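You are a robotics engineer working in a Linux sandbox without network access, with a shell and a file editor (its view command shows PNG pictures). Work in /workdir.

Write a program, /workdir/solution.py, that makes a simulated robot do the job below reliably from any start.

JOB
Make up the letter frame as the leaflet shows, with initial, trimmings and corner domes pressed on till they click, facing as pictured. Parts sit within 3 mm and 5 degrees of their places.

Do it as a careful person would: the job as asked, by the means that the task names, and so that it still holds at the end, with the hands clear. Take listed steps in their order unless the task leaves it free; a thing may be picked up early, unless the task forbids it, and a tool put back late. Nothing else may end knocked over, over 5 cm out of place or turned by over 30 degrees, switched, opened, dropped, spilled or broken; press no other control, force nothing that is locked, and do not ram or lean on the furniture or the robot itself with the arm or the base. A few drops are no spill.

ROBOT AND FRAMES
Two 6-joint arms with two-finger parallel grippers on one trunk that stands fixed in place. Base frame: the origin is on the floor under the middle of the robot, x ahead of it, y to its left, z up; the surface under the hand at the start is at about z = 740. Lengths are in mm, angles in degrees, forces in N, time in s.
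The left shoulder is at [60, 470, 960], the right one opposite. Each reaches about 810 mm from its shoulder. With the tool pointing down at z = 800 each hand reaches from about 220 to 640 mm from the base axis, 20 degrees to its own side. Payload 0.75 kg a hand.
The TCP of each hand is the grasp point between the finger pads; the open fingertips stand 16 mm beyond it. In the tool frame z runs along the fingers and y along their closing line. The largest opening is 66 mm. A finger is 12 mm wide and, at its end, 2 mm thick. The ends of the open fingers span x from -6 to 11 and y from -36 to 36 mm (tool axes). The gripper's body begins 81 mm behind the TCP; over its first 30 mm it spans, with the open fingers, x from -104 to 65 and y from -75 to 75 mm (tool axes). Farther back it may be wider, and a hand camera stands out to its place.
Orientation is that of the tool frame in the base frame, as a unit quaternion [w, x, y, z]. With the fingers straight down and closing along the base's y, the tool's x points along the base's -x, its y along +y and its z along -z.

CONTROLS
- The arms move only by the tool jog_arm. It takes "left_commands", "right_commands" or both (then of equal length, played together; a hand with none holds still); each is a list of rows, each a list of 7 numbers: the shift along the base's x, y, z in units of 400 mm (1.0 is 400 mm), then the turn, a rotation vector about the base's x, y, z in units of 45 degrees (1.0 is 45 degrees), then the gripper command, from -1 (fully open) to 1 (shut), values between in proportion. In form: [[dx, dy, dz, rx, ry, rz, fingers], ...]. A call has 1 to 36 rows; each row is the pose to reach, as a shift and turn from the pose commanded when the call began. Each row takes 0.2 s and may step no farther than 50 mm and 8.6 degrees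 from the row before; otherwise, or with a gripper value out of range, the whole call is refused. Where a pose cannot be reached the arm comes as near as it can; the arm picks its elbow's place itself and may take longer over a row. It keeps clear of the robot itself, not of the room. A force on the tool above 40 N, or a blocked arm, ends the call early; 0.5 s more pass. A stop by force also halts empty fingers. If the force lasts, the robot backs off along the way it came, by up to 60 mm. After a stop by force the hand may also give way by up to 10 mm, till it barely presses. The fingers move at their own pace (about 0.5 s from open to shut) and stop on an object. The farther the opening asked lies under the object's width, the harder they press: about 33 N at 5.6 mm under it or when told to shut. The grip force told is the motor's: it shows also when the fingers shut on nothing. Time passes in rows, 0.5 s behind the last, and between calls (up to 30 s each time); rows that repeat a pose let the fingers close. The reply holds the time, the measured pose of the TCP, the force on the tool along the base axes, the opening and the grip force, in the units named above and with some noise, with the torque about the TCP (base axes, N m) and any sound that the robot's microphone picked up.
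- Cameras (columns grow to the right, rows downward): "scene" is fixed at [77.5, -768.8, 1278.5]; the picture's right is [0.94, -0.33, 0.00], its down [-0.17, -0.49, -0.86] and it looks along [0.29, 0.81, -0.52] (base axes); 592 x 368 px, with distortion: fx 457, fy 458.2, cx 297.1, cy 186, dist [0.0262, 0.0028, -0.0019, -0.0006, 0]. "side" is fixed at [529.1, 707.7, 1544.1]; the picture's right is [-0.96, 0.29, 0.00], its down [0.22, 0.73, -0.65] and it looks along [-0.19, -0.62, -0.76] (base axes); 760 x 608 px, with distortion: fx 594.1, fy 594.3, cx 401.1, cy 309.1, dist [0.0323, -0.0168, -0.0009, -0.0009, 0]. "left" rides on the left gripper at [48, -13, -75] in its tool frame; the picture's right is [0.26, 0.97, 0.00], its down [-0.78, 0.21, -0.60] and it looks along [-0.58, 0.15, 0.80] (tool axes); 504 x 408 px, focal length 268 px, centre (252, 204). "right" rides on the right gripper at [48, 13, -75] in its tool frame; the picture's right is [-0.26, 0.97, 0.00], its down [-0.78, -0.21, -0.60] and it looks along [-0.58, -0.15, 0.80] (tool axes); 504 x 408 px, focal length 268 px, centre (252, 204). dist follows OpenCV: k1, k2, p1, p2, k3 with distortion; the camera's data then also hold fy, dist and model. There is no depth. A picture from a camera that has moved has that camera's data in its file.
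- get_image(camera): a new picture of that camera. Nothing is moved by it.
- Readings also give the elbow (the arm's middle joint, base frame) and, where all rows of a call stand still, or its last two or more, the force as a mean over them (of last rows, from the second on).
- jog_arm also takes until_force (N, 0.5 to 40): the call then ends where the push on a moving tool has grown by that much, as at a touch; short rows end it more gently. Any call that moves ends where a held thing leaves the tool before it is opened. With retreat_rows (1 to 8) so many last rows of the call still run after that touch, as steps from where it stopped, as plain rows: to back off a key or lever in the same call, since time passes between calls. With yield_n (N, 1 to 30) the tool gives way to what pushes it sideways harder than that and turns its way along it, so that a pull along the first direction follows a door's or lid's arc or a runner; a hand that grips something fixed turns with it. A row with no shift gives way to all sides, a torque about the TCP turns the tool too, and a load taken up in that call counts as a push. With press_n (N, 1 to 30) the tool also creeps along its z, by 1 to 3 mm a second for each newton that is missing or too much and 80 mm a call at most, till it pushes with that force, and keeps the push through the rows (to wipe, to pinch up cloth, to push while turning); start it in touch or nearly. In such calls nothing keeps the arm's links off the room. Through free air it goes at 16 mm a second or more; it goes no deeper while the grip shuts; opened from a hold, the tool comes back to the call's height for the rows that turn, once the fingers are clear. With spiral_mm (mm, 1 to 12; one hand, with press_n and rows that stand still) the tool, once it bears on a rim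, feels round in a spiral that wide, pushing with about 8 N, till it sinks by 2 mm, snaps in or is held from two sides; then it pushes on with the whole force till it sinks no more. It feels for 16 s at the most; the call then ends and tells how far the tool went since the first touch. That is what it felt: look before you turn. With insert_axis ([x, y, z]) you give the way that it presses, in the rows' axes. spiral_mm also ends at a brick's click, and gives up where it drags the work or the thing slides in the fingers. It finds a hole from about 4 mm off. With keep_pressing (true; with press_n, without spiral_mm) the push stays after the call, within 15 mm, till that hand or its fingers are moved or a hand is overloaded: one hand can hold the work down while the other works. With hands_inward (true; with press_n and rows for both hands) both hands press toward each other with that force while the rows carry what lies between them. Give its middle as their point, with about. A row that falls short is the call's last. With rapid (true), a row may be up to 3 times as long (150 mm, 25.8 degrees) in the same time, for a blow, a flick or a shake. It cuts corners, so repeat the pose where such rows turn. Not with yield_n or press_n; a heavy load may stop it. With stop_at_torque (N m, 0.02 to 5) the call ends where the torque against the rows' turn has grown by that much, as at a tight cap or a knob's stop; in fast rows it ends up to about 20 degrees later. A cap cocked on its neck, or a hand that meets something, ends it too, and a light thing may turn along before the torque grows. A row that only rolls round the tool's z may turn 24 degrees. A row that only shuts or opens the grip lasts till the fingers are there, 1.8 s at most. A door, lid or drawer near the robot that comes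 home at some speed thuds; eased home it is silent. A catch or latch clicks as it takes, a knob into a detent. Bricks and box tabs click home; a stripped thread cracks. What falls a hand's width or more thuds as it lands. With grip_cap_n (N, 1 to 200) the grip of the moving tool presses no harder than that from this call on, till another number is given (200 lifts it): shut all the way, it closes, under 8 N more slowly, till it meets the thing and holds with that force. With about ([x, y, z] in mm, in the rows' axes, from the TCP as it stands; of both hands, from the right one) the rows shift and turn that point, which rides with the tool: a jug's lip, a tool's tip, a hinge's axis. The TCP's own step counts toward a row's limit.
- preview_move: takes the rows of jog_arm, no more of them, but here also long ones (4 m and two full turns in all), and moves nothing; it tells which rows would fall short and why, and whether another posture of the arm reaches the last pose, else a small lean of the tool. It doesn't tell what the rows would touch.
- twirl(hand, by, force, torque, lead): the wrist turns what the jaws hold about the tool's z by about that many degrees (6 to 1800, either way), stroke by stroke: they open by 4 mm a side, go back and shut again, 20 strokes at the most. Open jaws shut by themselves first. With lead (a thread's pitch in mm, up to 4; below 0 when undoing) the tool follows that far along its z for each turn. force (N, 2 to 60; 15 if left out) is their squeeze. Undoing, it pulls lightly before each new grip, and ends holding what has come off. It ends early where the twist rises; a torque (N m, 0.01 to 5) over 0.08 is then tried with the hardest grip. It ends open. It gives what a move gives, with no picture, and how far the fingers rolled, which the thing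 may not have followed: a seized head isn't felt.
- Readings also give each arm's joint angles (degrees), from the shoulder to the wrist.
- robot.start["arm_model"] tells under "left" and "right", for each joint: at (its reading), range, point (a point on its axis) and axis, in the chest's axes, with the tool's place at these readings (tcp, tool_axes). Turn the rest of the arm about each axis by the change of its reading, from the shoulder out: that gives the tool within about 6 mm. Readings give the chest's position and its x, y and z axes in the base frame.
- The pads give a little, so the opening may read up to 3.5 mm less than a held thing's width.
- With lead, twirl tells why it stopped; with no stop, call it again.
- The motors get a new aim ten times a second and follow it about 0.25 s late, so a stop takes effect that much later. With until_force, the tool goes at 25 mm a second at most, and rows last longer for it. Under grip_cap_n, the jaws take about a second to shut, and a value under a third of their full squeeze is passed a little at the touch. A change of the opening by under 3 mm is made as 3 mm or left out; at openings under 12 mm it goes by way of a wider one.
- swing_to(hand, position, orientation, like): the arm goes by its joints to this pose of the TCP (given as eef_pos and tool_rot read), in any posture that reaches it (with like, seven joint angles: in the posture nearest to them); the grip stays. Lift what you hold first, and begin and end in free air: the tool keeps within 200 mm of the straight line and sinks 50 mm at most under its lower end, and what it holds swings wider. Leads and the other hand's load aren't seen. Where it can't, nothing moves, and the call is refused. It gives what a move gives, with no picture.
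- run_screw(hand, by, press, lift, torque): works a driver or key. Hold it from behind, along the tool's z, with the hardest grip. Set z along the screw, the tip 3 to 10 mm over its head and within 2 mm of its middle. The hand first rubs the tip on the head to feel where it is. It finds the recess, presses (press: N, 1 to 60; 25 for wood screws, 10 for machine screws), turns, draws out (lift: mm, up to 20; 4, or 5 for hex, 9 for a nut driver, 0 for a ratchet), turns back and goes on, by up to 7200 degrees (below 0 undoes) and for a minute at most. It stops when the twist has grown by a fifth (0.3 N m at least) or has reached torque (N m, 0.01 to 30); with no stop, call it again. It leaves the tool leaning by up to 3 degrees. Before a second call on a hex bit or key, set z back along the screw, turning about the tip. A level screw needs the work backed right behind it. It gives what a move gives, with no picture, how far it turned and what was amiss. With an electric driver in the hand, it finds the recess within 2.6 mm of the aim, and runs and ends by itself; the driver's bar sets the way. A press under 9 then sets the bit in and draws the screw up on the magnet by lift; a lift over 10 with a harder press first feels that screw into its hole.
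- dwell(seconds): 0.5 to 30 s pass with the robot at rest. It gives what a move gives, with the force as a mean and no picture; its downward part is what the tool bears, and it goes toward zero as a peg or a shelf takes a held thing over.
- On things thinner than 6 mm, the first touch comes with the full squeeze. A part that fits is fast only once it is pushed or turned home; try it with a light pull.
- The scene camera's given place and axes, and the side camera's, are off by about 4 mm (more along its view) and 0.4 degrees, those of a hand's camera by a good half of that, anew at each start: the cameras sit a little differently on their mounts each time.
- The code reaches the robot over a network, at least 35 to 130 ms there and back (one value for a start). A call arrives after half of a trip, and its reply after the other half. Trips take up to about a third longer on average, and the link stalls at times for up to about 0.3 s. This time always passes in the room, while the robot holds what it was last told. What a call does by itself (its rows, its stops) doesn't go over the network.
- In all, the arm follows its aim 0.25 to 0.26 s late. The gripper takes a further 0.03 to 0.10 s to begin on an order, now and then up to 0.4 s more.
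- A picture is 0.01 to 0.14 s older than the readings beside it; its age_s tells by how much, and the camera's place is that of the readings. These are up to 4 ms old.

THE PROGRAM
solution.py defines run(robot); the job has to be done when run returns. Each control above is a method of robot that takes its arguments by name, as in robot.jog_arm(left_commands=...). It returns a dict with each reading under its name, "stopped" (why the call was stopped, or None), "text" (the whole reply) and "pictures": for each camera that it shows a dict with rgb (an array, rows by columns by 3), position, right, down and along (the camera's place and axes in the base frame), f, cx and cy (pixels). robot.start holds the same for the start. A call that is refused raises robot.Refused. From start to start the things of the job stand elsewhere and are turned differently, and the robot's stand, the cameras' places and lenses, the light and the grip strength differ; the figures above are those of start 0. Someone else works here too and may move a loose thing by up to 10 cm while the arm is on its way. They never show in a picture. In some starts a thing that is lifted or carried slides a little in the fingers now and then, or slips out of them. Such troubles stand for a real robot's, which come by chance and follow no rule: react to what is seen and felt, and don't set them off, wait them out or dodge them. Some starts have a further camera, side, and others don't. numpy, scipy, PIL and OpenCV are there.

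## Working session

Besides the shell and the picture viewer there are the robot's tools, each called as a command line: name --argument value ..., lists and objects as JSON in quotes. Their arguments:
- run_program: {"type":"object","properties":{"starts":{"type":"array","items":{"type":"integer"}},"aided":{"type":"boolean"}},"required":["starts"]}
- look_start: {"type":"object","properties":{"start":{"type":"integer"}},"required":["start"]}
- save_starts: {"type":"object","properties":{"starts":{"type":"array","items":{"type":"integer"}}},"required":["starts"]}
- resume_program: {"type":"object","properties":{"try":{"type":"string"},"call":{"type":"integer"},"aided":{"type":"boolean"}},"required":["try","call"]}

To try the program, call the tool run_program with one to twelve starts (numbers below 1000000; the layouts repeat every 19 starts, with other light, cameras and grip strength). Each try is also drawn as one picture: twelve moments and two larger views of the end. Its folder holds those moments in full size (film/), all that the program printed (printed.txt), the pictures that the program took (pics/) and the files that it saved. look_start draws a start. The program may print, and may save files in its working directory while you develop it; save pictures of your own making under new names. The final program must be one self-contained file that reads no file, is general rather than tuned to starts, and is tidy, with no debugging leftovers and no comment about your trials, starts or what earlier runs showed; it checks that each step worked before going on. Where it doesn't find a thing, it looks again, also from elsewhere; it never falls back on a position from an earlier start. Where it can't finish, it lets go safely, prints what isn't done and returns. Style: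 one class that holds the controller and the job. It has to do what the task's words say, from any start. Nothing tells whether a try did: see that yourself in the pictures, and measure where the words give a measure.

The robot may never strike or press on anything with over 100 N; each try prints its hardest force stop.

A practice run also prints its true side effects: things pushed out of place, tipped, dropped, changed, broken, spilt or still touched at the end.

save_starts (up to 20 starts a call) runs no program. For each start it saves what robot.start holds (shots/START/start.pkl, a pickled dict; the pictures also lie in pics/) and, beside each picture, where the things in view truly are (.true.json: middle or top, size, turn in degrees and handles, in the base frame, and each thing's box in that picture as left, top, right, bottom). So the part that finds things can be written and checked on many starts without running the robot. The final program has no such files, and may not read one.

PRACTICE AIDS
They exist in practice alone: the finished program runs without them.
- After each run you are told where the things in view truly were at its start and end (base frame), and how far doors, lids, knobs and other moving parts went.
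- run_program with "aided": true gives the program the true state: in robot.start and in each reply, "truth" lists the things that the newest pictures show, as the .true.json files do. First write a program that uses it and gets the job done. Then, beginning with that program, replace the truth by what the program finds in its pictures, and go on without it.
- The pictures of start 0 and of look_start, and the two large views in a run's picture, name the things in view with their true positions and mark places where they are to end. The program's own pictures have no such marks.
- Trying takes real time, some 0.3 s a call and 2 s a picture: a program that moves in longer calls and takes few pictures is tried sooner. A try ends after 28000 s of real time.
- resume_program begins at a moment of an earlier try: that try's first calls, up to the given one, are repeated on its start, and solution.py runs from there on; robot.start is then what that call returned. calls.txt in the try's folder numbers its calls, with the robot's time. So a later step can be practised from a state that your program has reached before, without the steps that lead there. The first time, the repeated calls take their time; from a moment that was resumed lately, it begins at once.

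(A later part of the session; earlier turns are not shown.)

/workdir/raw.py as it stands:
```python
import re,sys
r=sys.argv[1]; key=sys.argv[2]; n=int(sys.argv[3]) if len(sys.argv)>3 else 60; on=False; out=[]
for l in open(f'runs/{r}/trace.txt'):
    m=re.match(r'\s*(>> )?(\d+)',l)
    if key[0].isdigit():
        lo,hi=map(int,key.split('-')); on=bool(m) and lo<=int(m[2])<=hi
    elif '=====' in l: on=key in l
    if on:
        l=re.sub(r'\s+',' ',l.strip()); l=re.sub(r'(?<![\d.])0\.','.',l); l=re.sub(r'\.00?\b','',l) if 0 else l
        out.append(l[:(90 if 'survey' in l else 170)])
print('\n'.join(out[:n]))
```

```bash
cd /workdir/src && cat c_vision.py
```

```text
# ---------------------------------------------------------------- pictures

def make_view(picture, pose=None, mount=None, opening=None):
    """A picture with its camera; for a hand camera, also where the fingers hide the scene."""
    if pose is None:
        pose = shift(*picture['position'])
        pose[:3, :3] = np.array([picture[axis] for axis in ('right', 'down', 'along')]).T
    light = cv2.GaussianBlur(np.float32(picture['rgb'] / 255) ** 2.2, (0, 0), .6)
    view = Record(light=light, image=255 * light ** (1 / 2.2), pose=pose, focal=picture['f'],
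                  centre=np.array([picture['cx'], picture['cy']]) - .5,
                  clear=np.zeros(light.shape[:2], np.uint8))
    view.clear[2:-2, 2:-2] = 1
    if mount is not None:
        mounted = Record(**{**vars(view), 'pose': mount})
        for piece, side in product(FINGER_IN_VIEW, (1, -1)):
            hull = cv2.convexHull(np.int32(project(mounted, (piece + [0, opening / 2, 0]) * [1, side, 1]).round()))
            cv2.fillConvexPoly(view.clear, hull, 0)
            cv2.polylines(view.clear, [hull], True, 0, 5)
    return view


def project(view, points):
    local = (points - view.pose[..., None, :3, 3]) @ view.pose[..., :3, :3]
    return local[..., :2] / np.maximum(local[..., 2:], 2) * view.focal + view.centre


def on_plane(view, pixels, height):
    rays = np.c_[(pixels - view.centre) / view.focal, np.ones(len(pixels))] @ view.pose[:3, :3].T
    return view.pose[:3, 3] + rays * (height - view.pose[2, 3]) / np.minimum(rays[:, 2:], -1e-3)


def sample(image, pixels):
    pixels = np.float32(pixels)
    if pixels.size == 0:
        return np.zeros(pixels.shape[:-1] + image.shape[2:], image.dtype)
    values = cv2.remap(image, pixels[None] if pixels.ndim == 2 else pixels, None, cv2.INTER_LINEAR)
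    return values[0] if pixels.ndim == 2 else values


def overhead(view, corner, cells, pitch):
    """The picture laid on a level plane, rows along x and columns along y, and what shows of it."""
    grid = np.moveaxis(np.mgrid[:cells[0], :cells[1], :1][..., 0], 0, -1) * pitch + corner
    pixels = project(view, grid)
    return sample(view.image, pixels), sample(view.clear, pixels) > 0


def greenness(image):
    """Hardly changed by shade, or by warm or cool light."""
    return np.log(image + 4) @ [-1, 2, -1]


def board_in(view):
    """Pose of the green patch that is most like the board in size, and how far off that size is."""
    corner, pitch = np.array([200, -450, BOARD_TOP]), 3.
    image, shown = overhead(view, corner, (200, 300), pitch)
    green = cv2.morphologyEx(np.uint8((greenness(image) > .4) & shown), cv2.MORPH_OPEN, np.ones((3, 3)))
    best = (np.inf, None)
    for outline in cv2.findContours(green, cv2.RETR_EXTERNAL, cv2.CHAIN_APPROX_NONE)[0]:
        middle, size, angle = cv2.minAreaRect(outline[:, 0, ::-1].astype(np.float32))
        misfit = abs(np.sort(size)[::-1] * pitch / BOARD_SIZE - 1).sum()
        misfit += abs(cv2.contourArea(outline) * pitch ** 2 / np.prod(BOARD_SIZE) - 1)
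        if misfit < best[0]:
            x, y = corner[:2] + np.array(middle) * pitch
            best = (misfit, flat(x, y, BOARD_TOP, wrapped(angle, 90) - 90))
    return best


def peg_spots(view):
    """Middles of the small wooden spots that lie wholly on green."""
    red = np.log((view.image[..., 0] + 4) / (view.image[..., 1] + 4))
    around = (cv2.medianBlur(np.uint8(np.clip(128 + 200 * red, 0, 255)), 31) - 128.) / 200
    green = greenness(view.image) > .35
    count, labels, boxes, _ = cv2.connectedComponentsWithStats(np.uint8(red - around > .17))
    spots = []
    for label, (x, y, width, height, area) in enumerate(boxes):
        box = np.s_[y - 3:y + height + 3, x - 3:x + width + 3]
        if not (10 < area < 500 and area > .4 * width * height and min(x, y) >= 3
                and view.clear[box].all()):
            continue
        spot = np.uint8(labels[box] == label)
        near, inner, outer = (cv2.dilate(spot, np.ones((size, size))) for size in (3, 5, 7))
        ring = outer > inner
        low, high = np.median(red[box][ring]), np.percentile(red[box][spot > 0], 70)
        if green[box][ring].mean() > .95 and red[box][ring].max() < low + .6 * (high - low):
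            weight = np.clip(((red[box] - low) / (high - low) - .2) / .6, 0, 1) * near
            spots.append((np.mgrid[box] * weight).sum((1, 2))[::-1] / weight.sum())
    return np.array(spots).reshape(-1, 2)


def match_pegs(view, board, doubt):
    """Pairs the spots with the pegs by their pattern; gives peg numbers and pixels."""
    pixels = peg_spots(view)
    seen = on_plane(view, pixels, board[2, 3] + 4)[:, :2] @ [1, 1j]
    known = moved(board, PEGS)[:, :2] @ [1, 1j]
    pairs = np.argwhere(abs(seen[:, None] - known) < doubt)
    best, numbers, good = 0, np.zeros(len(seen), int), np.zeros(len(seen), bool)
    for (i, a), (j, b) in product(pairs, pairs):
        scale = (known[a] - known[b]) / (seen[i] - seen[j]) if i < j else 0
        if abs(scale - 1) < .3:
            gaps = abs((known[a] + scale * (seen - seen[i]))[:, None] - known)
            score = np.maximum(0, 1 - gaps.min(1) / 8).sum()
            if score > best:
                best, numbers, good = score, gaps.argmin(1), gaps.min(1) < 8
    return numbers[good], pixels[good]



def outlines(view, shape, pose):
    """Closed loops of model points that together bound a shape's silhouette."""
    hulls = [cv2.convexHull(np.float32(project(view, moved(pose, solid))), returnPoints=False)[:, 0]
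             for solid in shape.solids]
    return [solid[hull] for solid, hull in zip(shape.solids, hulls)] + shape.sheets


def silhouette(view, shape, pose):
    mask = np.zeros_like(view.clear)
    for loop in outlines(view, shape, pose):
        cv2.fillPoly(mask, [np.int32(16 * project(view, moved(pose, loop)))], 1, shift=4)
    return mask


def contour(view, shape, pose):
    """Model points where the picture should have an edge, and the edges' normals there."""
    if shape.edges is not None:
        shown = sample(view.clear, project(view, moved(pose, shape.edges[:, :3]))) > 0
        return np.hsplit(shape.edges[shown], [3])
    mask, bounds, result = silhouette(view, shape, pose), outlines(view, shape, pose), []
    for number, loop in enumerate(bounds + shape.marks + outlines(view, shape_of(shape.tops), pose)):
        loop = np.vstack([loop, loop[0]])
        way = np.r_[0, np.cumsum(norm(np.diff(loop, axis=0), axis=1))]
        stations = np.linspace(0, way[-1], int(way[-1]) + 2)
        points = np.stack([np.interp(stations, way, column) for column in loop.T], -1)
        tangents = np.diff(project(view, moved(pose, points)), axis=0)
        normals = tangents[:, ::-1] * [1, -1] / (norm(tangents, axis=1, keepdims=True) + 1e-9)
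        points = np.stack([np.interp(stations[1:] - stations[1] / 2, way, column) for column in loop.T], -1)
        pixels = project(view, moved(pose, points))
        inner = sample(mask, pixels + 1.8 * normals) & sample(mask, pixels - 1.8 * normals)
        shown = (sample(view.clear, pixels) > 0) & ((inner == 0) | (number >= len(bounds)))
        result.append(np.c_[points, normals][shown])
    return np.hsplit(np.vstack(result), [3])


def colour_change(ratios):
    """Size of a relative change, in which hue counts for more than shade."""
    shade = ratios.mean(-1)
    return np.hypot(shade, 3 * norm(ratios - shade[..., None], axis=-1))


def edges_across(view, pixels, normals, reach):
    """Places and weights of the changes of colour along the normals through some pixels."""
    offsets = np.arange(-reach - 1, reach + 1.1, .5)
    line = pixels[:, None] + normals[:, None] * offsets[:, None]
    beside = .8 * normals[:, None, ::-1] * [1, -1]
    profile = sample(view.light, line + beside) + sample(view.light, line - beside)
    change = profile[:, 2:] - profile[:, :-2]
    strength = colour_change(change / (profile.mean(1, keepdims=True) + .01))
    contrast = colour_change(change / (profile[:, 2:] + profile[:, :-2] + .02))
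    before, here, after = strength[:, :-2], strength[:, 1:-1], strength[:, 2:]
    peak = (here >= before) & (here > after) & (sample(view.clear, line)[:, 2:-2] > 0)
    places = offsets[2:-2] + peak * .25 * (after - before) / (2 * here - before - after + 1e-9)
    return places, peak * (contrast ** 2 / (contrast ** 2 + .1 ** 2))[:, 1:-1]


def traced(view, shape, pose):
    """The shape with the very edges that a picture shows on it, to follow it by in later pictures."""
    shades = np.log(view.image + 10)
    slopes = np.stack([cv2.Sobel(shades, -1, 1, 0), cv2.Sobel(shades, -1, 0, 1)], -1)
    slopes = np.take_along_axis(slopes, norm(slopes, axis=-1).argmax(-1)[..., None, None], 2)[:, :, 0]
    edges = cv2.Canny(*np.int16(100 * np.moveaxis(slopes, -1, 0)), 20, 35, L2gradient=True)
    rows, columns = np.nonzero(edges * view.clear * cv2.dilate(silhouette(view, shape, pose), np.ones((5, 5))))
    normals = slopes[rows, columns] / norm(slopes[rows, columns], axis=1, keepdims=True)
    pixels = np.c_[columns, rows]
    places, weights = edges_across(view, pixels, normals, 2)
    weights = weights * (abs(places) < 1)
    pixels = pixels + normals * ((places * weights).sum(1) / (weights.sum(1) + 1e-6))[:, None]
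    camera = inverse(pose) @ view.pose
    rays = np.c_[(pixels - view.centre) / view.focal, np.ones(len(pixels))] @ camera[:3, :3].T
    depths = []
    for piece in shape.solids + shape.sheets:
        planes = ConvexHull(np.vstack([piece, piece - [0, 0, .5]])).equations
        rates = rays @ planes[:, :3].T
        crossings = -(planes @ camera[:, 3]) / (rates + 1e-9)
        entry, leaving = np.where(rates < 0, crossings, 0).max(1), np.where(rates > 0, crossings, 1e4).min(1)
        depths.append(np.minimum(entry, (entry + leaving) / 2) + 1e4 * np.maximum(np.ceil(entry - leaving), 0))
    points = camera[:3, 3] + rays * (np.min(depths, 0) % 1e4)[:, None]
    return Record(**{**vars(shape), 'dotted': False, 'edges': np.c_[points, normals][weights.sum(1) > .5]})


def without_dots(view, pose):
    """The view with the small bright dots taken off a thing that lies at this pose."""
    size = int(4.5 * view.focal / max(norm((view.pose - pose)[:3, 3]), 50)) | 1
    disc = cv2.getStructuringElement(cv2.MORPH_ELLIPSE, (size, size))
    return Record(**{**vars(view), 'light': cv2.morphologyEx(view.light, cv2.MORPH_OPEN, disc)})


def fit_outline(views, shape, pose, spread, frame=None, blurs=(4, 3, 2, 1.3, .9, .7)):
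    """Moves a shape onto the edges in some pictures; gives its pose and the share of its outline found.

    The spread tells how far it may shift and turn along the axes of a frame, or along its own.
    """
    frame = pose if frame is None else frame
    views = [without_dots(view, pose) for view in views] if shape.dotted else views
    relative, step, spread = inverse(frame) @ pose, np.zeros(6), np.array(spread, float)
    for blur in blurs:
        poses, found = np.array([frame @ screw(step + probe) @ relative for probe in .1 * np.eye(7, 6, -1)]), []
        for view in views:
            points, normals = contour(view, shape, poses[0])
            if len(points) < 12:
                return pose, 0.
            pixels = project(view, moved(poses, points))
            found.append((((pixels[1:] - pixels[0]) * normals).sum(-1).T / .1 * spread,
                          *edges_across(view, pixels[0], normals, np.ceil(2.5 * blur))))
        rates, places, weights = map(np.vstack, zip(*found))
        change = np.zeros(6)
        for _ in range(3):
            likely = weights * np.exp(-.5 * ((places - (rates @ change)[:, None]) / blur) ** 2)
            trust = 3 / (1 + len(rates) / 100) / (likely.sum(1) + .15)
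            change = np.linalg.solve(rates.T * (trust * likely.sum(1)) @ rates + np.eye(6),
                                     rates.T @ (trust * (likely * places).sum(1)) - step / spread)
        step = step + change * spread
    return frame @ screw(step) @ relative, likely.max(1).mean()


def fingertips_in(views, mount):
    """Pixels of both open fingertips, from pictures in which only the dark fingers stay the same."""
    still = np.percentile([view.light[..., 1] for view in views], 80, 0)
    mounted, pixels = Record(**{**vars(views[0]), 'pose': mount}), []
    for side, tip in zip((1, -1), OPEN_TIPS):
        blade = shape_of([finger_points(FULL_OPENING, side)[:-12]])
        guess = project(mounted, tip[None])[0]
        mounted.clear = cv2.circle(np.zeros_like(mounted.clear), np.int32(guess), 30, 1, -1)
        bright = np.median(still[mounted.clear > silhouette(mounted, blade, np.eye(4))])
        mounted.light = np.float32(np.clip(still / bright, .3, .75))[..., None].repeat(3, -1)
        pose, score = fit_outline([mounted], blade, np.eye(4), [9, 9, .01, .01, .01, .01], shift(*tip),
                                  (6, 4, 3, 2, 2, 1.3, .9, .7))
        pixels.append(project(mounted, moved(pose, tip[None]))[0] if score > .5 else guess)
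    return np.array(pixels)


def tints_of(image, green):
    """Red and blue against green, and brightness, each set against the board's colour."""
    return (np.log(image + 4) - np.log(green + 4)) @ np.array([[1, 0, 0], [-1, -1, 1], [0, 1, 0]])


def balanced(tints, shown):
    """Takes out a picture's own exposure and cast, going by the board, table and tray in it."""
    gaps = (tints[shown][::7, None] - BACKGROUNDS).reshape(-1, 3)
    gaps = gaps[norm(gaps * [1, 1, .12], axis=1) < .07]
    return tints - np.median(gaps, 0) if len(gaps) > 50 else tints


def likeness(tints, kind):
    return np.exp(-.5 * (((tints - kind.tint) / kind.leeway) ** 2).sum(-1))


def mosaic(views, corner, cells, pitch):
    """Tints of the table from above, each cell from the view that shows it best."""
    best, tints = np.zeros(cells), np.full((*cells, 3), 9.)
    grid = np.moveaxis(np.mgrid[:cells[0], :cells[1]], 0, -1) * pitch + corner
    for view in views:
        image, shown = overhead(view, np.r_[corner, BOARD_TOP + 6], cells, pitch)
        height = view.pose[2, 3] - BOARD_TOP
        quality = shown * height / (height ** 2 + ((grid - view.pose[:2, 3]) ** 2).sum(-1))
        tints[quality > best] = balanced(tints_of(image, view.green), shown)[quality > best]
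        best = np.maximum(best, quality)
    return Record(tints=tints, corner=corner, pitch=pitch, grid=grid, free=np.zeros(cells, np.float32))


def paint(chart, corner, pitch, shape, pose, value=None):
    """Draws a shape from above on a chart of the table, with a value or else with its height."""
    pieces = [moved(pose, piece) for piece in shape.solids + shape.sheets]
    for number in np.argsort([piece[:, 2].max() for piece in pieces]):
        cells = np.int32(16 * (pieces[number][:, 1::-1] - corner[::-1]) / pitch)
        outline = cv2.convexHull(cells) if number < len(shape.solids) else cells
        cv2.fillPoly(chart, [outline], pieces[number][:, 2].max() if value is None else value, shift=4)


def best_match(chart, kind, prior=1.):
    """Where a patch of a kind's colour and outline stands out most: its score, x, y and yaw."""
    like = np.float32(np.minimum(1.4 * likeness(chart.tints, kind), 1)) * chart.free
    half, best = int((kind.size / 2 + 12) / chart.pitch), (-1, 0, 0, 0)
    all_round = kind.grips and kind.grips[0][2] is ALL_ROUND
    for yaw in [0] if all_round else np.arange(0, kind.period, min(20, 600 / kind.size)):
        inside = np.zeros((2 * half + 1,) * 2, np.uint8)
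        paint(inside, np.full(2, -half * chart.pitch), chart.pitch, kind.shape, turn(2, yaw), 1)
        distance = cv2.distanceTransform(1 - inside, cv2.DIST_L2, 3) * chart.pitch
        ring = (distance > 3) & (distance < 10)
        scores = cv2.filter2D(like, -1, inside / inside.sum() - ring / ring.sum(), borderType=cv2.BORDER_CONSTANT)
        scores = scores * prior
        cell = np.unravel_index(scores.argmax(), scores.shape)
        best = max(best, (scores[cell], *(chart.corner + chart.pitch * np.array(cell)), yaw))
    return best


def strike_out(chart, part):
    """Takes a known part off a chart; of a large one only its own colour, since others may lie on it."""
    taken = np.zeros_like(chart.free)
    paint(taken, chart.corner, chart.pitch, part.kind.shape, part.pose, 1)
    if part.done and part.kind.size > 60:
        taken *= cv2.morphologyEx(np.float32(likeness(chart.tints, part.kind) > .1), cv2.MORPH_OPEN, np.ones((3, 3)))
        chart.free *= 1 - cv2.dilate(taken, np.ones((3, 3)))
    else:
        chart.free *= 1 - cv2.dilate(taken, np.ones((5, 5)))


def read_letter(view, kind, pose):
    """Shifts and turns a bead's pose so that it lies under its letter; also gives a score up to 1."""
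    rows, columns = np.mgrid[-44:45, -44:45] / 4
    face = np.stack([columns, -rows, np.full_like(rows, BEAD_TOP)], -1)
    shades = np.log(sample(view.image, project(view, moved(pose, face))).sum(-1) + 10)
    ink = cv2.morphologyEx(shades, cv2.MORPH_BLACKHAT, cv2.getStructuringElement(cv2.MORPH_ELLIPSE, (13, 13)))
    best = (-1, 0, 0, 0)
    for yaw in range(360):
        warp = cv2.getRotationMatrix2D((10, 11), yaw, 2) + [[0, 0, 16], [0, 0, 15]]
        template = cv2.warpAffine(LETTERS[kind.letter], warp, (53, 53))
        _, match, _, (column, row) = cv2.minMaxLoc(cv2.matchTemplate(ink, template, cv2.TM_CCOEFF_NORMED))
        best = max(best, (match, (column - 18) / 4, (18 - row) / 4, yaw))
    match, u, v, yaw = best
    return pose @ flat(u, v, 0, yaw), 3 * match - 2


def best_fit(views, shape, starts, *arguments):
    return max((fit_outline(views, shape, start, *arguments) for start in starts), key=lambda fit: fit[1])


def locate(view, kind, pose, leeway):
    """Sharpens where a level part lies, by its letter or its outline; also gives a score up to 1."""
    if kind.letter:
        return read_letter(view, kind, pose)
    return best_fit([view], kind.shape, NEARBY @ pose, [leeway, leeway, .01, .01, .01, 4 if kind.period else .01])


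def follow(view, shape, pose, spread, frame):
    """Finds a traced shape again after it may have slid or turned; also gives a score up to 1."""
    moves = [step * axis for axis in np.diag(spread) if axis.max() > 1 for step in (-3, -2, -1, 1, 2, 3)]
    starts = [frame @ screw(move) @ inverse(frame) @ pose for move in [np.zeros(6)] + moves]
    return best_fit([view], shape, starts, spread, frame, (2, 1.3, .9, .7))


def measure(view, kind, pose):
    """Fits a level part whose place is known roughly and whose facing may be unknown."""
    yaws = np.arange(0, 360, 18 if kind.period and not kind.letter else 360)
    starts = pose @ (turn(2, yaws) if kind.size < 150 else shift(np.arange(-50, 51, 10)))

    def fitted(start):
        found, score = fit_outline([view], kind.shape, start, [5, 5, 1, .3, .3, 12])
        return flat(*found[:2, 3], start[2, 3], yaw_of(found)), score

    fits = sorted(map(fitted, starts), key=lambda fit: -fit[1])
    fits += [fitted(start) for found, _ in fits[:3] for start in shift([3, -3, 0, 0], [0, 0, 3, -3]) @ found]
    pose, score = max(fits, key=lambda fit: fit[1])
    return read_letter(view, kind, pose) if kind.letter else (pose, score)


def measure_askew(views, kind, pose):
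    """Fits a part that may lie at any slope to several pictures, starting from its best level pose."""
    middle = shift(z=kind.corners[:, 2].max() / 2)
    slopes = (20, 40, 65, 90, 125, 180) if kind.size < 60 else (6, 14)
    tips = [np.eye(4)] + [turn(2, way) @ turn(0, slope) @ turn(2, -way) for slope in slopes for way in range(0, 360, 45)]
    starts = [shift(z=lift) @ pose @ middle @ tip @ inverse(middle) for tip in tips for lift in (0, 7)]
    if kind.size > 150:
        starts += [pose @ shift(along, across, 4) @ middle @ turn(0, roll) @ inverse(middle)
                   for along, across, roll in product(range(-45, 46, 9), (-5, 5), (-90, -40, 0, 40, 90))]
    spread = [5, 5, 5] + [min(15, 500 / kind.size)] * 3
    rough = sorted((fit_outline(views, kind.shape, start, spread, start @ middle, (4, 3, 2)) for start in starts),
                   key=lambda fit: -fit[1])
    return best_fit(views, kind.shape, [found for found, _ in rough[:8]], spread)
```

```bash
cd /workdir/src && cat dev.py e19.py mk.sh; cat ed.py 2>/dev/null; ls /workdir; cat /workdir/ed.py /workdir/mk.sh 2>/dev/null
```

```text
# ---- development wrapper
import pickle, time, traceback
np.set_printoptions(precision=2,suppress=True,linewidth=220)
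class Tap:
    def __init__(s,robot): s.r=robot; s.start=robot.start; s.Refused=robot.Refused; s.n=0; s.last=None
    def __getattr__(s,k):
        def f(**kw):
            s.n+=1; r=getattr(s.r,k)(**kw); s.last=r
            if k!='get_image':
                for ln in r['text'].split('\n'):
                    if not ln.startswith(('left','right','chest','time_s','stops so')): OUT.append(f'   >> {s.n} {ln[:200]}')
            return r
        return f
OUT=[]
def fmt(v):
    if isinstance(v,(float,np.floating)): return f'{v:.2f}'
    if isinstance(v,(tuple,list)): return '('+' '.join(map(fmt,v))+')'
    if isinstance(v,np.ndarray): return '['+' '.join(f'{x:.1f}' for x in v.ravel())+']'
    return str(v)
class Dev(FrameMaker):
    TRIES=7
    def __init__(s,robot): s.log=[]; s.tag=''; s.truth=None; s.pushes=None; super().__init__(Tap(robot))
    def trace(s,*v): OUT.append(f'{s.robot.n} '+' '.join(map(fmt,v)))
    def look(s,hand):
        import sys
        v=super().look(hand); r=s.robot.last; s.truth=r.get('truth'); v.n=s.robot.n; f=sys._getframe(1); tag=f.f_code.co_name
        while f.f_code.co_name in ('look_at','close_view','<listcomp>'): f=f.f_back; tag=f.f_code.co_name
        s.log.append(dict(n=s.robot.n,tag=tag,name=s.tag,hand=hand,q=s.readings(hand),now={k:v for k,v in s.now.items() if k.startswith(hand)},err=s.errors[hand].copy(),board=s.board.copy(),w=s.now[hand+'_gripper_width'],truth=s.truth,green=s.green[hand],focal=v.focal,
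                          held=s.held and (s.held.part.kind.name,s.held.pose.copy()),parts=[(p.kind.name,None if p.pose is None else p.pose.copy(),p.done) for p in s.parts],tray=s.tray,riser=s.riser))
        return v
    inject=None; fails=0; allowed=2
    def play(s,hand,path,opening=None,**k):
        import sys
        if s.inject is not None and s.held and sys._getframe(2).f_code.co_name=='set_on_pegs' and sys._getframe(1).f_code.co_name=='travel':
            rng,s.inject=s.inject,None; P=(inverse(s.board)@s.tool(hand,path)@s.held.pose)[:,:2,3]; over=np.nonzero((abs(P)<[130,105]).all(1))[0]
            i=int(rng.choice(over if len(over) else len(path))); i=max(min(i,len(path)-3)-2,0)
            super().play(hand,path[:i+1]); super().play(hand,path[i:i+4],s.held.width+14); super().play(hand,[s.aim[hand]]*2); super().play(hand,[s.aim[hand]]*5,0)
            raise InterruptedError('injected drop')
        try: super().play(hand,path,opening,**k)
        finally:
            if s.pushes is not None: s.pushes.append((*(spot_of(s.tool(hand),s.pp)-s.p0),s.now[hand+'_ft_force'][2]))
    def bear_down(s,hand,point,forces,floor,*more):
        s.pp=point; s.p0=spot_of(s.tool(hand),point); s.pushes=[]
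        try: return super().bear_down(hand,point,forces,floor,*more)
        finally: s.trace('   push',' '.join(f'{p[2]:.1f}/{p[3]:.0f}' for p in s.pushes),'side',np.array(s.pushes[-1][:2])); s.pushes=None
    def tell(s,name):
        key=name.split()[-1]; s.trace('truth',[(np.array(x['centre']),x['yaw'],x['tilt']) for x in s.truth or [] if key in x['name'] and abs(x['centre'][1]-s.board[1,3])<160 and abs(x['centre'][0]-s.board[0,3])<140])
    def inspect(s,part):
        sus=part.suspect; r=super().inspect(part)
        if sus or part.askew or not r: s.tell(part.kind.name)
        return r
    def fit_part(s,name,place):
        s.tag=name; s.trace('=====',name,place[:2,3],'cpu',round(time.process_time()))
        try: super().fit_part(name,place)
        except Exception as e:
            s.trace('FAILED',e); print('FAILED',name,str(e)[:80]); s.fails+=1
            if not isinstance(e,RuntimeError): OUT.append(traceback.format_exc())
            if s.fails>s.allowed: raise
            if s.held: s.recover()
    def share_out(s,chart,sought):
        r=super().share_out(chart,sought); s.trace('survey',r,[(p.kind.name[:7],None if p.pose is None else np.r_[p.pose[:2,3],yaw_of(p.pose)].round()) for p in s.parts if not p.done]); return r
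    def closeups(s):
        s.tag='end'
        for u,v in ((0,-47),(-60,10),(60,0)): s.look_at(moved(s.board,circle(30,10,u,v)),150)
        s.look_at(moved(s.board,circle(100,10)),300); s.withdraw()
    def prepare(s):
        super().prepare()
        for h in HANDS:
            M=[project(Record(pose=camera_pose(h,x.joints,s.errors[h]),**vars(x)),moved(s.board,PEGS)[x.numbers])-x.pixels for x in s.sightings if x.hand==h]
            s.trace(h,len(M),'rms',float(np.sqrt((np.vstack(M)**2).mean())),s.errors[h][:12],s.errors[h][24:])
        s.trace('board',s.board[:3,3],yaw_of(s.board))
    def save(s):
        open('trace.txt','w').write('\n'.join(OUT)+'\n')
        pickle.dump(dict(log=s.log,errors=s.errors,board=s.board,sight=s.sightings,start=s.robot.start.get('truth')),open('log.pkl','wb'))
def run(robot):
    b=Dev(robot)
    try: b.do_job(); b.closeups()
    except Exception as e: OUT.append(traceback.format_exc()); print('CRASH',str(e)[:100])
    finally: b.save(); print('calls',b.robot.n,'pictures',len(b.log),'cpu',round(time.process_time()))
ba.pkl
ba.py
base.py
beads.pkl
boards.pkl
cal0.pkl
charts.pkl
dry.py
dv.py
e1.py
e2.py
e3.py
e4.py
e5.py
e6.py
ed.py
errs.pkl
fly.pkl
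geo.py
inst.py
k.pkl
kin.py
lib.py
lib_old.py
mk.sh
mock.py
mock.txt
mont.py
p1.py
p1.txt
p2.txt
pics
placed.pkl
plans.py
r66.pkl
raw.py
recal.py
resume.py
runs
sheet.py
shots
shp.py
shp0.pkl
shp1.pkl
shp2.pkl
shp2.py
shp3.pkl
solution.py
src
src_v1
src_v2
src_v3
src_v4
src_v5
src_v6
src_v7
st.py
start0
t.png
t1.py
t10.py
t100.py
t101.py
t102.py
t103.py
t104.py
t105.py
t11.py
t12.py
t13.py
t14.py
t15.py
t16.py
t17.py
t18.py
t19.py
t2.py
t20.py
t21.py
t22.py
t23.py
t24.py
t25.py
t26.py
t27.py
t3.py
t30.py
t31.py
t32.py
t33.py
t34.py
t35.py
t36.py
t37.py
t38.py
t39.py
t4.py
t40.py
t41.py
t42.py
t43.py
t44.py
t45.py
t46.py
t47.py
t5.py
t50.py
t51.py
t52.py
t53.py
t54.py
t6.py
t60.py
t61.py
t62.py
t63.py
t64.py
t65.py
t66.py
t67.py
t68.py
t69.py
t7.py
t70.py
t71.py
t72.py
t73.py
t8.py
t80.py
t81.py
t82.py
t83.py
t84.py
t85.py
t86.py
t87.py
t88.py
t89.py
t9.py
t90.py
t91.py
t92.py
t93.py
t94.py
t95.py
t96.py
t97.py
t98.py
t99.py
tq.py
tr.py
tru.py
v
v.png
why.py
x_sus.py
import sys
def ed(f,*pairs):
    s=open('/workdir/src/'+f).read()
    for a,b in zip(pairs[::2],pairs[1::2]):
        assert s.count(a)==1,(f,s.count(a),a)
        s=s.replace(a,b)
    open('/workdir/src/'+f,'w').write(s)
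#!/bin/bash
# mk.sh [experiment]: builds solution.py
cd /workdir/src
if [ -z "$1" ]; then cat a_head.py b_kit.py c_vision.py d_motion.py e_job.py z_run.py > ../solution.py
else cat a_head.py b_kit.py c_vision.py d_motion.py $(ls e_job.py 2>/dev/null) dev.py $1 > ../solution.py; fi
cat a_head.py b_kit.py c_vision.py d_motion.py $(ls e_job.py 2>/dev/null) > ../lib.pycat: mk.sh: No such file or directory
```

```bash
cd /workdir && cat t101.py; echo ------; cat t105.py; echo ------; cat t104.py; echo -----; cat dv.py; echo -----; cat t99.py; echo ----; cat mock.py; echo; cat resume.py
```

```text
from dv import *
from multiprocessing import Pool
def mk(D,l):
    b=FrameMaker.__new__(FrameMaker); b.board=D['board']; b.parts=[Record(kind=KINDS[n],pose=p,done=d) for n,p,d in l['parts']]; return b
def anchored(b,v):
    S=b.fittings(); S.marks=S.marks+[level_loop(oblong(-115,115,90),0)]
    seen,score=fit_outline([v],S,b.board,[1.5,1.5,1.5,.3,.3,.5],None,(3,2,1.3,.9,.7))
    return Record(**{**vars(v),'pose':b.board@inverse(seen)@v.pose}),score,(inverse(b.board)@seen)[:3,3]
def one(r):
    out=[]
    try: D=load(r)
    except Exception: return out
    L=[l for l in D['log'] if l['tag']=='bed_in']
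    for l1,l2 in zip(L[::2],L[1::2]):
        K=KINDS[l1['name']]; b=mk(D,l1); V=[view(D,l1),view(D,l2)]
        P=[p for n,p,d in l1['parts'] if n==K.name and not d]; G=[D['board']@flat(*s[1:]) for s in STEPS if s[0]==K.name]
        p,g=min(product(P,G),key=lambda x:norm((x[0]-x[1])[:2,3])); goal=g@turn(2,180*(abs(wrapped(yaw_of(p)-yaw_of(g)))>90))
        crowns=np.array(K.crowns,float); span=crowns[0]-crowns[1]
        starts=[goal@screw(np.r_[0,0,lift,np.cross(span,[0,0,1])/norm(span)*slope]) for lift,slope in ((0,0),(K.peg,0),(K.peg/2,5),(K.peg/2,-5))]
        t=time.time(); A=[anchored(b,v) for v in V]; t=time.time()-t; res=[]
        for W in (V,[a[0] for a in A]):
            q,s=best_fit(W,K.shape,starts,[2,2,3,3,3,2]); gaps=moved(inverse(goal)@q,crowns)-crowns; res+=[s,abs(gaps[:,:2]).max(),gaps[:,2].min(),gaps[:,2].max()]
        out.append((r,l1['n'],K.name,res,[a[1] for a in A],[norm(a[2]) for a in A],t))
    return out
if __name__=='__main__':
    R=sum(Pool(2).map(one,[r[5:] for r in sorted(glob.glob('runs/029_*')+glob.glob('runs/033_*'))]),[])
    for k in ('card','long moulding','short moulding'):
        X=np.array([x[3] for x in R if x[2]==k]); print(k,len(X)); print(np.percentile(X,[0,10,50,90,100],0))
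    print(np.percentile([x[4] for x in R],[0,10,50,90]),np.percentile([x[5] for x in R],[10,50,90,100]),np.mean([x[6] for x in R]))
    for x in R:
        if x[3][4]<.55 or x[3][5]>2.5 or x[3][7]>2.5 or x[3][1]>3.5: print(x[:3],np.array(x[3]),np.array(x[4]),np.array(x[5]))
------
from dv import *
for r in ('033_start113','029_start94','033_start87','033_start125'):
  D=load(r); b=FrameMaker.__new__(FrameMaker); b.errors=D['errors']; spot=spot_of(D['board'],(104,79,25))
  print(r,spot,D['errors']['right'][:12])
  hd=np.degrees(np.arctan2(*(spot-SHOULDER['right'])[1::-1]))
  for t in (40,45,50,55,60,65):
    T=shift(*spot)@turn(2,hd)@turn(1,180-t)@shift(*-finger_points(0,1)[0]); q=b.joints_for('right',T)
    T2=shift(*spot-[0,0,13-2-tip_drop(t)])@pointing(hd,t); q2=b.joints_for('right',T2)
    print(t,q.round(1),strain(q).round(1),'| held',q2.round(1),strain(q2).round(1))
------
from dv import *
from st import picks,ev
import collections
R=collections.defaultdict(list)
for r in sorted(glob.glob('runs/033_*')):
    r=r[5:]; D=pickle.load(open(f'runs/{r}/log.pkl','rb')); G=[l for l in D['log'] if l['tag']=='grip']; L={l['n']:(l,k) for k,l in zip(G,G[1:])}
    for ln in open(f'runs/{r}/trace.txt'):
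        w=ln.replace('[',' ').replace(']',' ').split()
        if len(w)>3 and w[1]=='shut' and float(w[2])>5:
            l,k=L[int(w[0])]; T=[forward(x['hand'],x['q']+joint_error(x['hand'],x['q'],x['err'])) for x in (k,l)]
            d=(inverse(pinch_frame(T[1]))[:3,:3]@(spot_of(T[1],PINCH)-spot_of(T[0],PINCH)))
            R[l['name'].split()[-1]].append([float(w[3]),*map(float,w[4:7]),*d])
for k,X in R.items():
    X=np.array(X); print(k,len(X),'score',np.percentile(X[:,0],[0,10,50]),'world x,z mean',X[:,[1,3]].mean(0),'sd',X[:,[1,3]].std(0),'| tool mean',(X[:,[1,3]]-X[:,[4,6]]).mean(0),'sd',(X[:,[1,3]]-X[:,[4,6]]).std(0),'| move sd',X[:,4:].std(0),'max',abs(X[:,[1,3]]-X[:,[4,6]]).max(0))
-----
from lib import *
import pickle,sys,glob,time,os
from mont import mont
np.set_printoptions(precision=2,suppress=True,linewidth=220)
def load(r):
    D=pickle.load(open(f'runs/{r}/log.pkl','rb')); D['run']=r
    F=sorted([f for f in glob.glob(f'runs/{r}/pics/*.png') if f.endswith(('left.png','right.png')) and '/000_' not in f],key=lambda f:int(os.path.basename(f).split('_')[0]))
    if len(F)!=len(D['log']): print('pictures',len(F),'log',len(D['log']))
    for f,l in zip(F,D['log']): l['file']=f
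    return D
def picture(D,l):
    return dict(rgb=cv2.imread(l['file'])[...,::-1],f=267.5,cx=252.,cy=204.)
def view(D,l):
    e=l.get('err',D['errors'][l['hand']]); h=l['hand']
    v=make_view(picture(D,l),camera_pose(h,l['q'],e),camera_mount(h,e),l['w']); v.tool=v.pose@inverse(camera_mount(h,e)); v.green=l.get('green',D.get('green',{}).get(h)); return v
def draw(v,shape,pose,size=130,zoom=3,at=None,label=None):
    c=project(v,moved(pose,np.array([[0,0,6.]])))[0] if at is None else at
    M=np.array([[-zoom,0,size*zoom/2+zoom*c[0]],[0,-zoom,size*zoom/2+zoom*c[1]]]); im=np.uint8(cv2.warpAffine(255*(v.image[...,::-1]/255)**.8,M,(int(size*zoom),)*2,flags=cv2.INTER_CUBIC).clip(0,255))
    p,n=contour(v,shape,pose)
    for q in project(v,moved(pose,p))@M[:,:2].T+M[:,2]: cv2.circle(im,tuple(np.int32(q*8)),6,(255,0,255) if zoom<0 else (0,0,255),-1,cv2.LINE_AA,3)
    if label: cv2.putText(im,label,(3,14),0,.45,(0,255,255),1)
    return im
DATA=['013_start104','014_start107','014_start106','014_start100','014_start116']

def greens(D):
    D['green']={}; P=moved(D['board'],level_loop(list(product(range(-90,91,15),range(-70,71,14))),0))
    for h in HANDS:
        C=[]
        for l in D['log']:
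            if l['tag']=='cal' and l['hand']==h:
                v=view(D,l); px=project(v,P); C.append(sample(v.image,px)[sample(v.clear,px)>0])
        D['green'][h]=np.median(np.vstack(C),0)

def recal(D):
    b=FrameMaker.__new__(FrameMaker); b.errors=dict(D['errors']); b.board=D['board']; b.sightings=list(D['sight']); b.fingertips={}
    for _ in range(2):
        for h in HANDS:
            V=[view(D,l) for l in D['log'] if l['hand']==h and l['tag'] in('cal','calibrate') and l['w']>65]
            b.fingertips[h]=Record(pixels=fingertips_in(V,camera_mount(h,b.errors[h])),focal=267.5,centre=V[0].centre)
        b.adjust_calibration()
    D['old']=D['errors']; D['errors']=b.errors; D['board']=b.board
    for l in D['log']: l['old']=l.pop('err',None)
    return b
-----
from dv import *
from inst import REF
NAME=dict(large='large rose',small='small rose',medium='medium rose',dome='corner dome',sprig='leaf sprig',fly='butterfly',white='white bead',blue='blue bead',yellow='yellow bead')
import collections
R=collections.defaultdict(list); C={}
for r in sorted(glob.glob('runs/02[5-9]_*')+glob.glob('runs/033_*')):
    r=r[5:]
    try: D=load(r)
    except Exception: continue
    L=[l for l in D['log'] if l['tag']=='survey'][:8]
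    if len(L)<8: continue
    V=[view(D,l) for l in L]; l=[x for x in D['log'] if x['n']>L[-1]['n']][0]; tray=l['tray']@turn(2,180*(abs(wrapped(yaw_of(l['tray'])+90))>90))
    c=tray[:2,3]-170; chart=mosaic(V,c,(170,170),2.); chart.free[:]=1; C[r]=(chart,tray)
    for k,(x,y,a) in REF.items():
        K=KINDS[NAME[k.rstrip('0123')]]; p=(tray@inverse(flat(377,-259.5,744,-97))@flat(x,y,744,0))[:2,3]
        s,x,y,_=best_match(chart,K,norm(chart.grid-p,axis=-1)<10); i,j=np.int32((np.array([x,y])-c)/2)
        R[k].append((s,r[9:],np.median(chart.tints[i-2:i+3,j-2:j+3].reshape(-1,3),0)))
pickle.dump(C,open('charts.pkl','wb'))
for k,L in R.items():
    L.sort(key=lambda x:x[0]); print(k,len(L),' '.join(f'{r}:{s:.2f}'+(str(t) if i<2 else '') for i,(s,r,t) in enumerate(L[:6])),'med %.2f'%L[len(L)//2][0])
----
# exercises the control flow with stubbed vision and a rigid fake arm
import sys,random,plans
src=open('solution.py').read(); exec(src)
rng=np.random.default_rng(int(sys.argv[2])); P=float(sys.argv[3])
def flaky(pose): return (pose@flat(0,0,0,rng.normal()*1.5), .3 if rng.random()<P else .9)
locate=lambda v,k,p,l: flaky(p); follow=lambda v,s,p,sp,f:(p,.9); traced=lambda v,s,p:s; measure=lambda v,k,p: flaky(p)
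best_fit=lambda v,s,st,*a: flaky(st[0]); measure_askew=lambda v,k,p:(p@shift(z=3)@turn(0,rng.choice([0,30]) if k.size<60 else 0),.8)
mosaic=lambda *a: Record(grid=np.zeros((3,3,2)),free=np.ones((3,3),np.float32),corner=np.zeros(2),pitch=2.,tints=np.zeros((3,3,3))); best_match=lambda *a:(0,0,0,0)
S=pickle.load(open('shots/0/start.pkl','rb'))
class R:
    start=S; Refused=KeyError
    def dwell(s,**k): return S
class M(Dev):
    def __init__(s):
        s.q={h:backward(h,shift(290,400*SIDE[h],900)@pointing(0,0)) for h in HANDS}; super().__init__(R()); s.now=dict(S); s.floor=None
        b=plans.scene(int(sys.argv[1])); s.board,s.tray,s.right_limit=b.board,b.tray,b.right_limit; s.parts=b.parts
        for p in s.parts: p.kind=KINDS[p.kind.name]
        s.open_view={h:make_view(S['pictures'][h],np.eye(4),CAMERA_MOUNT[h],66) for h in HANDS}
    def readings(s,h): return s.q[h]
    def note(s,r): pass
    def prepare(s): pass
    def survey(s,k=None): s.surveys+=1; return True
    def look(s,h): return Record(pose=s.tool(h)@CAMERA_MOUNT[h])
    def swing(s,h,j): s.q[h]=j
    def travel(s,h,pose,opening=None):
        super().travel(h,pose,opening); s.q[h]=s.joints_for(h,pose)
        if s.held and rng.random()<P/2: s.now[h+'_gripper_width']=rng.choice([0,s.held.width]); raise InterruptedError('x')
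    def glide(s,h,pose,*a,**k): super().glide(h,pose,*a,**k); s.q[h]=s.joints_for(h,pose)
    def grip(s,part,move,pose): s.w=move.width; return super().grip(part,move,pose)
    def set_fingers(s,h,o,**k): s.now[h+'_gripper_width']=getattr(s,'w',0)
    def bear_down(s,h,point,forces,floor,pivots=(),depth=0):
        z=spot_of(s.tool(h),point)[2]; s.pp=point
        if len(forces)>3 and rng.random()<.6: s.clicks+=1
        return z if len(forces)<2 or rng.random()<P else floor
FrameMaker.play=lambda s,h,path,opening=None,**k: (np.minimum(path,JOINT_CEILING),s.aim.__setitem__(h,path[-1]))
m=M()
if len(sys.argv)>4: (sprigs(m) if sys.argv[4]=='s' else drops(m,range(20),1))
else: m.do_job(); m.closeups()
open('mock.txt','w').write('\n'.join(OUT))

# resume.py RUN logcall firststep [laststep] [extra code file]: builds a dev program that carries on from that moment
import sys,pickle,base64,os
r,n,k=sys.argv[1],int(sys.argv[2]),int(sys.argv[3]); k2=int(sys.argv[4]) if len(sys.argv)>4 else 20
D=pickle.load(open(f'runs/{r}/log.pkl','rb')); l=[x for x in D['log'] if x['n']>=n][0]
L=lambda a: None if a is None else a.tolist()
S=dict(errors={h:L(e) for h,e in D['errors'].items()},board=L(D['board']),tray=L(l['tray']),riser=L(l['riser']),parts=[(a,L(b),c) for a,b,c in l['parts']],
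       green={x['hand']:L(x['green']) for x in D['log']},active=l['hand'])
code=f'''S={S!r}
def run(robot):
    b=Dev(robot); A=lambda a: None if a is None else np.array(a)
    try:
        b.errors={{h:A(e) for h,e in S['errors'].items()}}; b.board,b.tray,b.riser=A(S['board']),A(S['tray']),A(S['riser']); b.green={{h:A(g) for h,g in S['green'].items()}}
        b.right_limit=moved(b.tray,TRAY_RIM.solids[0])[:,1].min()-10; b.surveys=1; b.active=S['active']
        for p,(_,pose,done) in zip(b.parts,S['parts']): p.pose,p.done=A(pose),done
        for h in HANDS:
            b.swing(h,b.readings(h)+play_of_joints(h,b.readings(h))[0]); b.set_fingers(h,66); b.open_view[h]=b.look(h)
        EXTRA
        for name,*place in STEPS[{k}:{k2}]: b.fit_part(name,flat(*place))
        b.closeups()
    except Exception as e: OUT.append(traceback.format_exc()); print('CRASH',str(e)[:100])
    finally: b.save(); print('calls',b.robot.n,'pictures',len(b.log),'cpu',round(time.process_time()))
'''
extra=open(sys.argv[5]).read() if len(sys.argv)>5 else 'def extra(b): pass\n'
open('src/e18.py','w').write(extra+code.replace('EXTRA','extra(b)')); os.system('./mk.sh e18.py')
print([(i,a) for i,(a,b,c) in enumerate(l['parts']) if not c])
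```

```bash
cd /workdir && python3 raw.py 033_start113 'corner dome' 120 | cut -c1-260 | tail -70
```

```text
1722 push -1.8/6 -1.8/9 -1.7/8 -2.7/11 -10.0/4 -16.1/5 -15.0/4 -14.5/2 -16.4/6 -16.2/4 -16.7/8 -16.5/4 -9.8/4 side [-5.6 9.4]
1722 pressed right 14.95 .83 [.7 .9] (1.70 0) -14.31 12
1726 placed .76 [1.1 1.0 1.5] -.00
1752 push -1.0/8 -1.2/8 -2.8/11 -15.3/9 -15.0/8 -15.2/9 -15.1/4 -15.3/6 -15.4/7 -15.3/7 -14.0/5 side [4.3 -6.7]
1752 pressed right 14.95 .82 [1.6 -.4] (-1.70 0) -14.47 12
1756 placed .78 [-.9 .6 1.5] .00
1784 push -5.0/8 -5.1/12 -5.4/8 -5.6/14 -14.6/10 -14.6/8 -14.4/5 -14.8/10 -14.8/8 -12.5/5 side [-4.8 6.0]
1784 pressed right 14.95 .74 [.7 1.6] (.50 1.70) -14.53 12
1788 placed .79 [.4 1.8 1.5] -.00
1809 push -.6/8 -14.5/3 -12.5/5 -12.8/6 -13.2/2 -14.9/8 -13.0/1 -15.0/4 -15.1/8 -15.0/4 -6.1/6 side [3.6 -2.6]
1809 pressed right 14.95 .80 [1.3 .3] (.50 -1.70) -14.40 12
1813 placed .80 [-1.0 .5 1.5] -.00
1813 FAILED the corner dome is on its peg but would not click
1813 ===== corner dome [-104.0 -79.0] cpu 108
1816 inspect corner dome .70 .48 [690.5 -7.9 740.0] -20.04 [24.7 25.0]
1822 inspect corner dome .02 .00 [690.5 -7.9 740.0] -20.04 [.0 .0]
1831 askew .00 [690.5 -7.9 740.0] .00 .00
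1831 upright .00
1831 inspect corner dome .02 .00 [690.5 -7.9 740.0] -20.04 [.0 .0]
1831 inspect corner dome .02 .00 [690.5 -7.9 740.0] -20.04 [.0 .0]
1831 truth (([666.0 175.0 767.0] -173.00 0) ([666.0 -33.0 768.0] -109.00 0))
1861 survey True ((corner [420.0 -344.0 .0]) (corner [678.0 -30.0 .0]) (corner [536.0 -280
1864 inspect corner dome .56 .36 [685.2 -20.2 740.0] -7.15 [7.2 9.8]
1871 askew .82 [665.3 -32.4 761.9] .65 21.76
1871 upright .24
1871 truth (([666.0 175.0 767.0] -173.00 0) ([666.0 -33.0 768.0] -109.00 0))
1871 plan right 21.53 tilt 55.00 rest ([386.8 -4.3 740.0] -89.93)
1874 above right .84 [-.6 -.5]
1890 shut 14.80 .74 [.8 -.2 .1] .00
1895 hover .69 [.2 .1] -1.46 -.00 14.80
1906 push -3.9/5 -4.2/9 -3.5/4 side [.5 .1]
1906 down .00
1912 inspect corner dome .36 .75 [387.2 -1.6 740.0] -.43 [.4 2.6]
1920 askew .87 [386.8 -1.4 740.1] 1.75 -.13
1920 upright .87
1920 inspect corner dome .43 .93 [386.7 -1.5 740.0] 4.75 [-.5 .1]
1920 inspect corner dome .49 .94 [387.1 -1.5 740.0] 17.97 [-.2 .1]
1920 truth (([667.0 174.0 767.0] -174.00 0))
1920 plan left .09 tilt 5.00 rest (lean .00 False)
1924 above left .82 [-.1 -.6] .00
1938 push -.4/7 -.4/4 side [-.0 .1]
1938 rise -.05
1941 between .80 [-.0 -.2] .00
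1944 shut 15.10 .55 [.2 .1 .5] -.00
1949 hover .52 [-.4 .6] .15 .00 15.10
1956 push -.1/6 .0/0 side [.1 -.1]
1957 felt .89 .74 [-1.2 -.7]
1959 hover .49 [-.5 .7] 1.71 .00 15.10
1964 at [-.1 -.1 -1.3]
>> 1971 heard: snap
1972 push -.1/6 -.3/10 -4.8/8 -5.0/15 -5.3/18 -5.8/18 -7.1/19 -6.7/5 side [-1.7 -.5]
1972 set .00 .00 -1.35 13
1976 placed .74 [-.5 -1.0 .0] .00
1976 ===== corner dome [104.0 -79.0] cpu 114
1981 inspect corner dome .30 .84 [538.3 -281.3 744.0] 5.83 [2.3 -1.3]
1981 plan right .45 tilt 20.00 rest (lean .00 False)
1985 above right .78 [.2 .4] -.00
1991 push -.2/6 -.2/5 side [.0 .0]
1991 rise 1.00
2000 between .77 [.2 .2] -.00
2003 shut 14.80 .72 [.1 .2 -.3] .00
2007 hover .63 [-.2 .7] -2.26 -.00 14.80
2020 push -.2/2 -.1/1 side [.3 .4]
2021 felt 1.38 .79 [.0 1.1]
2023 hover .66 [.1 -.0] -.82 -.00 14.80
2031 at [-.3 .1 -.5]
>> 2039 heard: snap
2040 push -1.1/5 -1.2/5 -2.0/9 -2.4/10 -7.1/12 -7.6/13 -7.9/14 -8.2/16 -8.1/3 side [.7 .1]
2040 set .00 .00 -1.64 14
2044 placed .82 [-.7 .7 .0] .00
```

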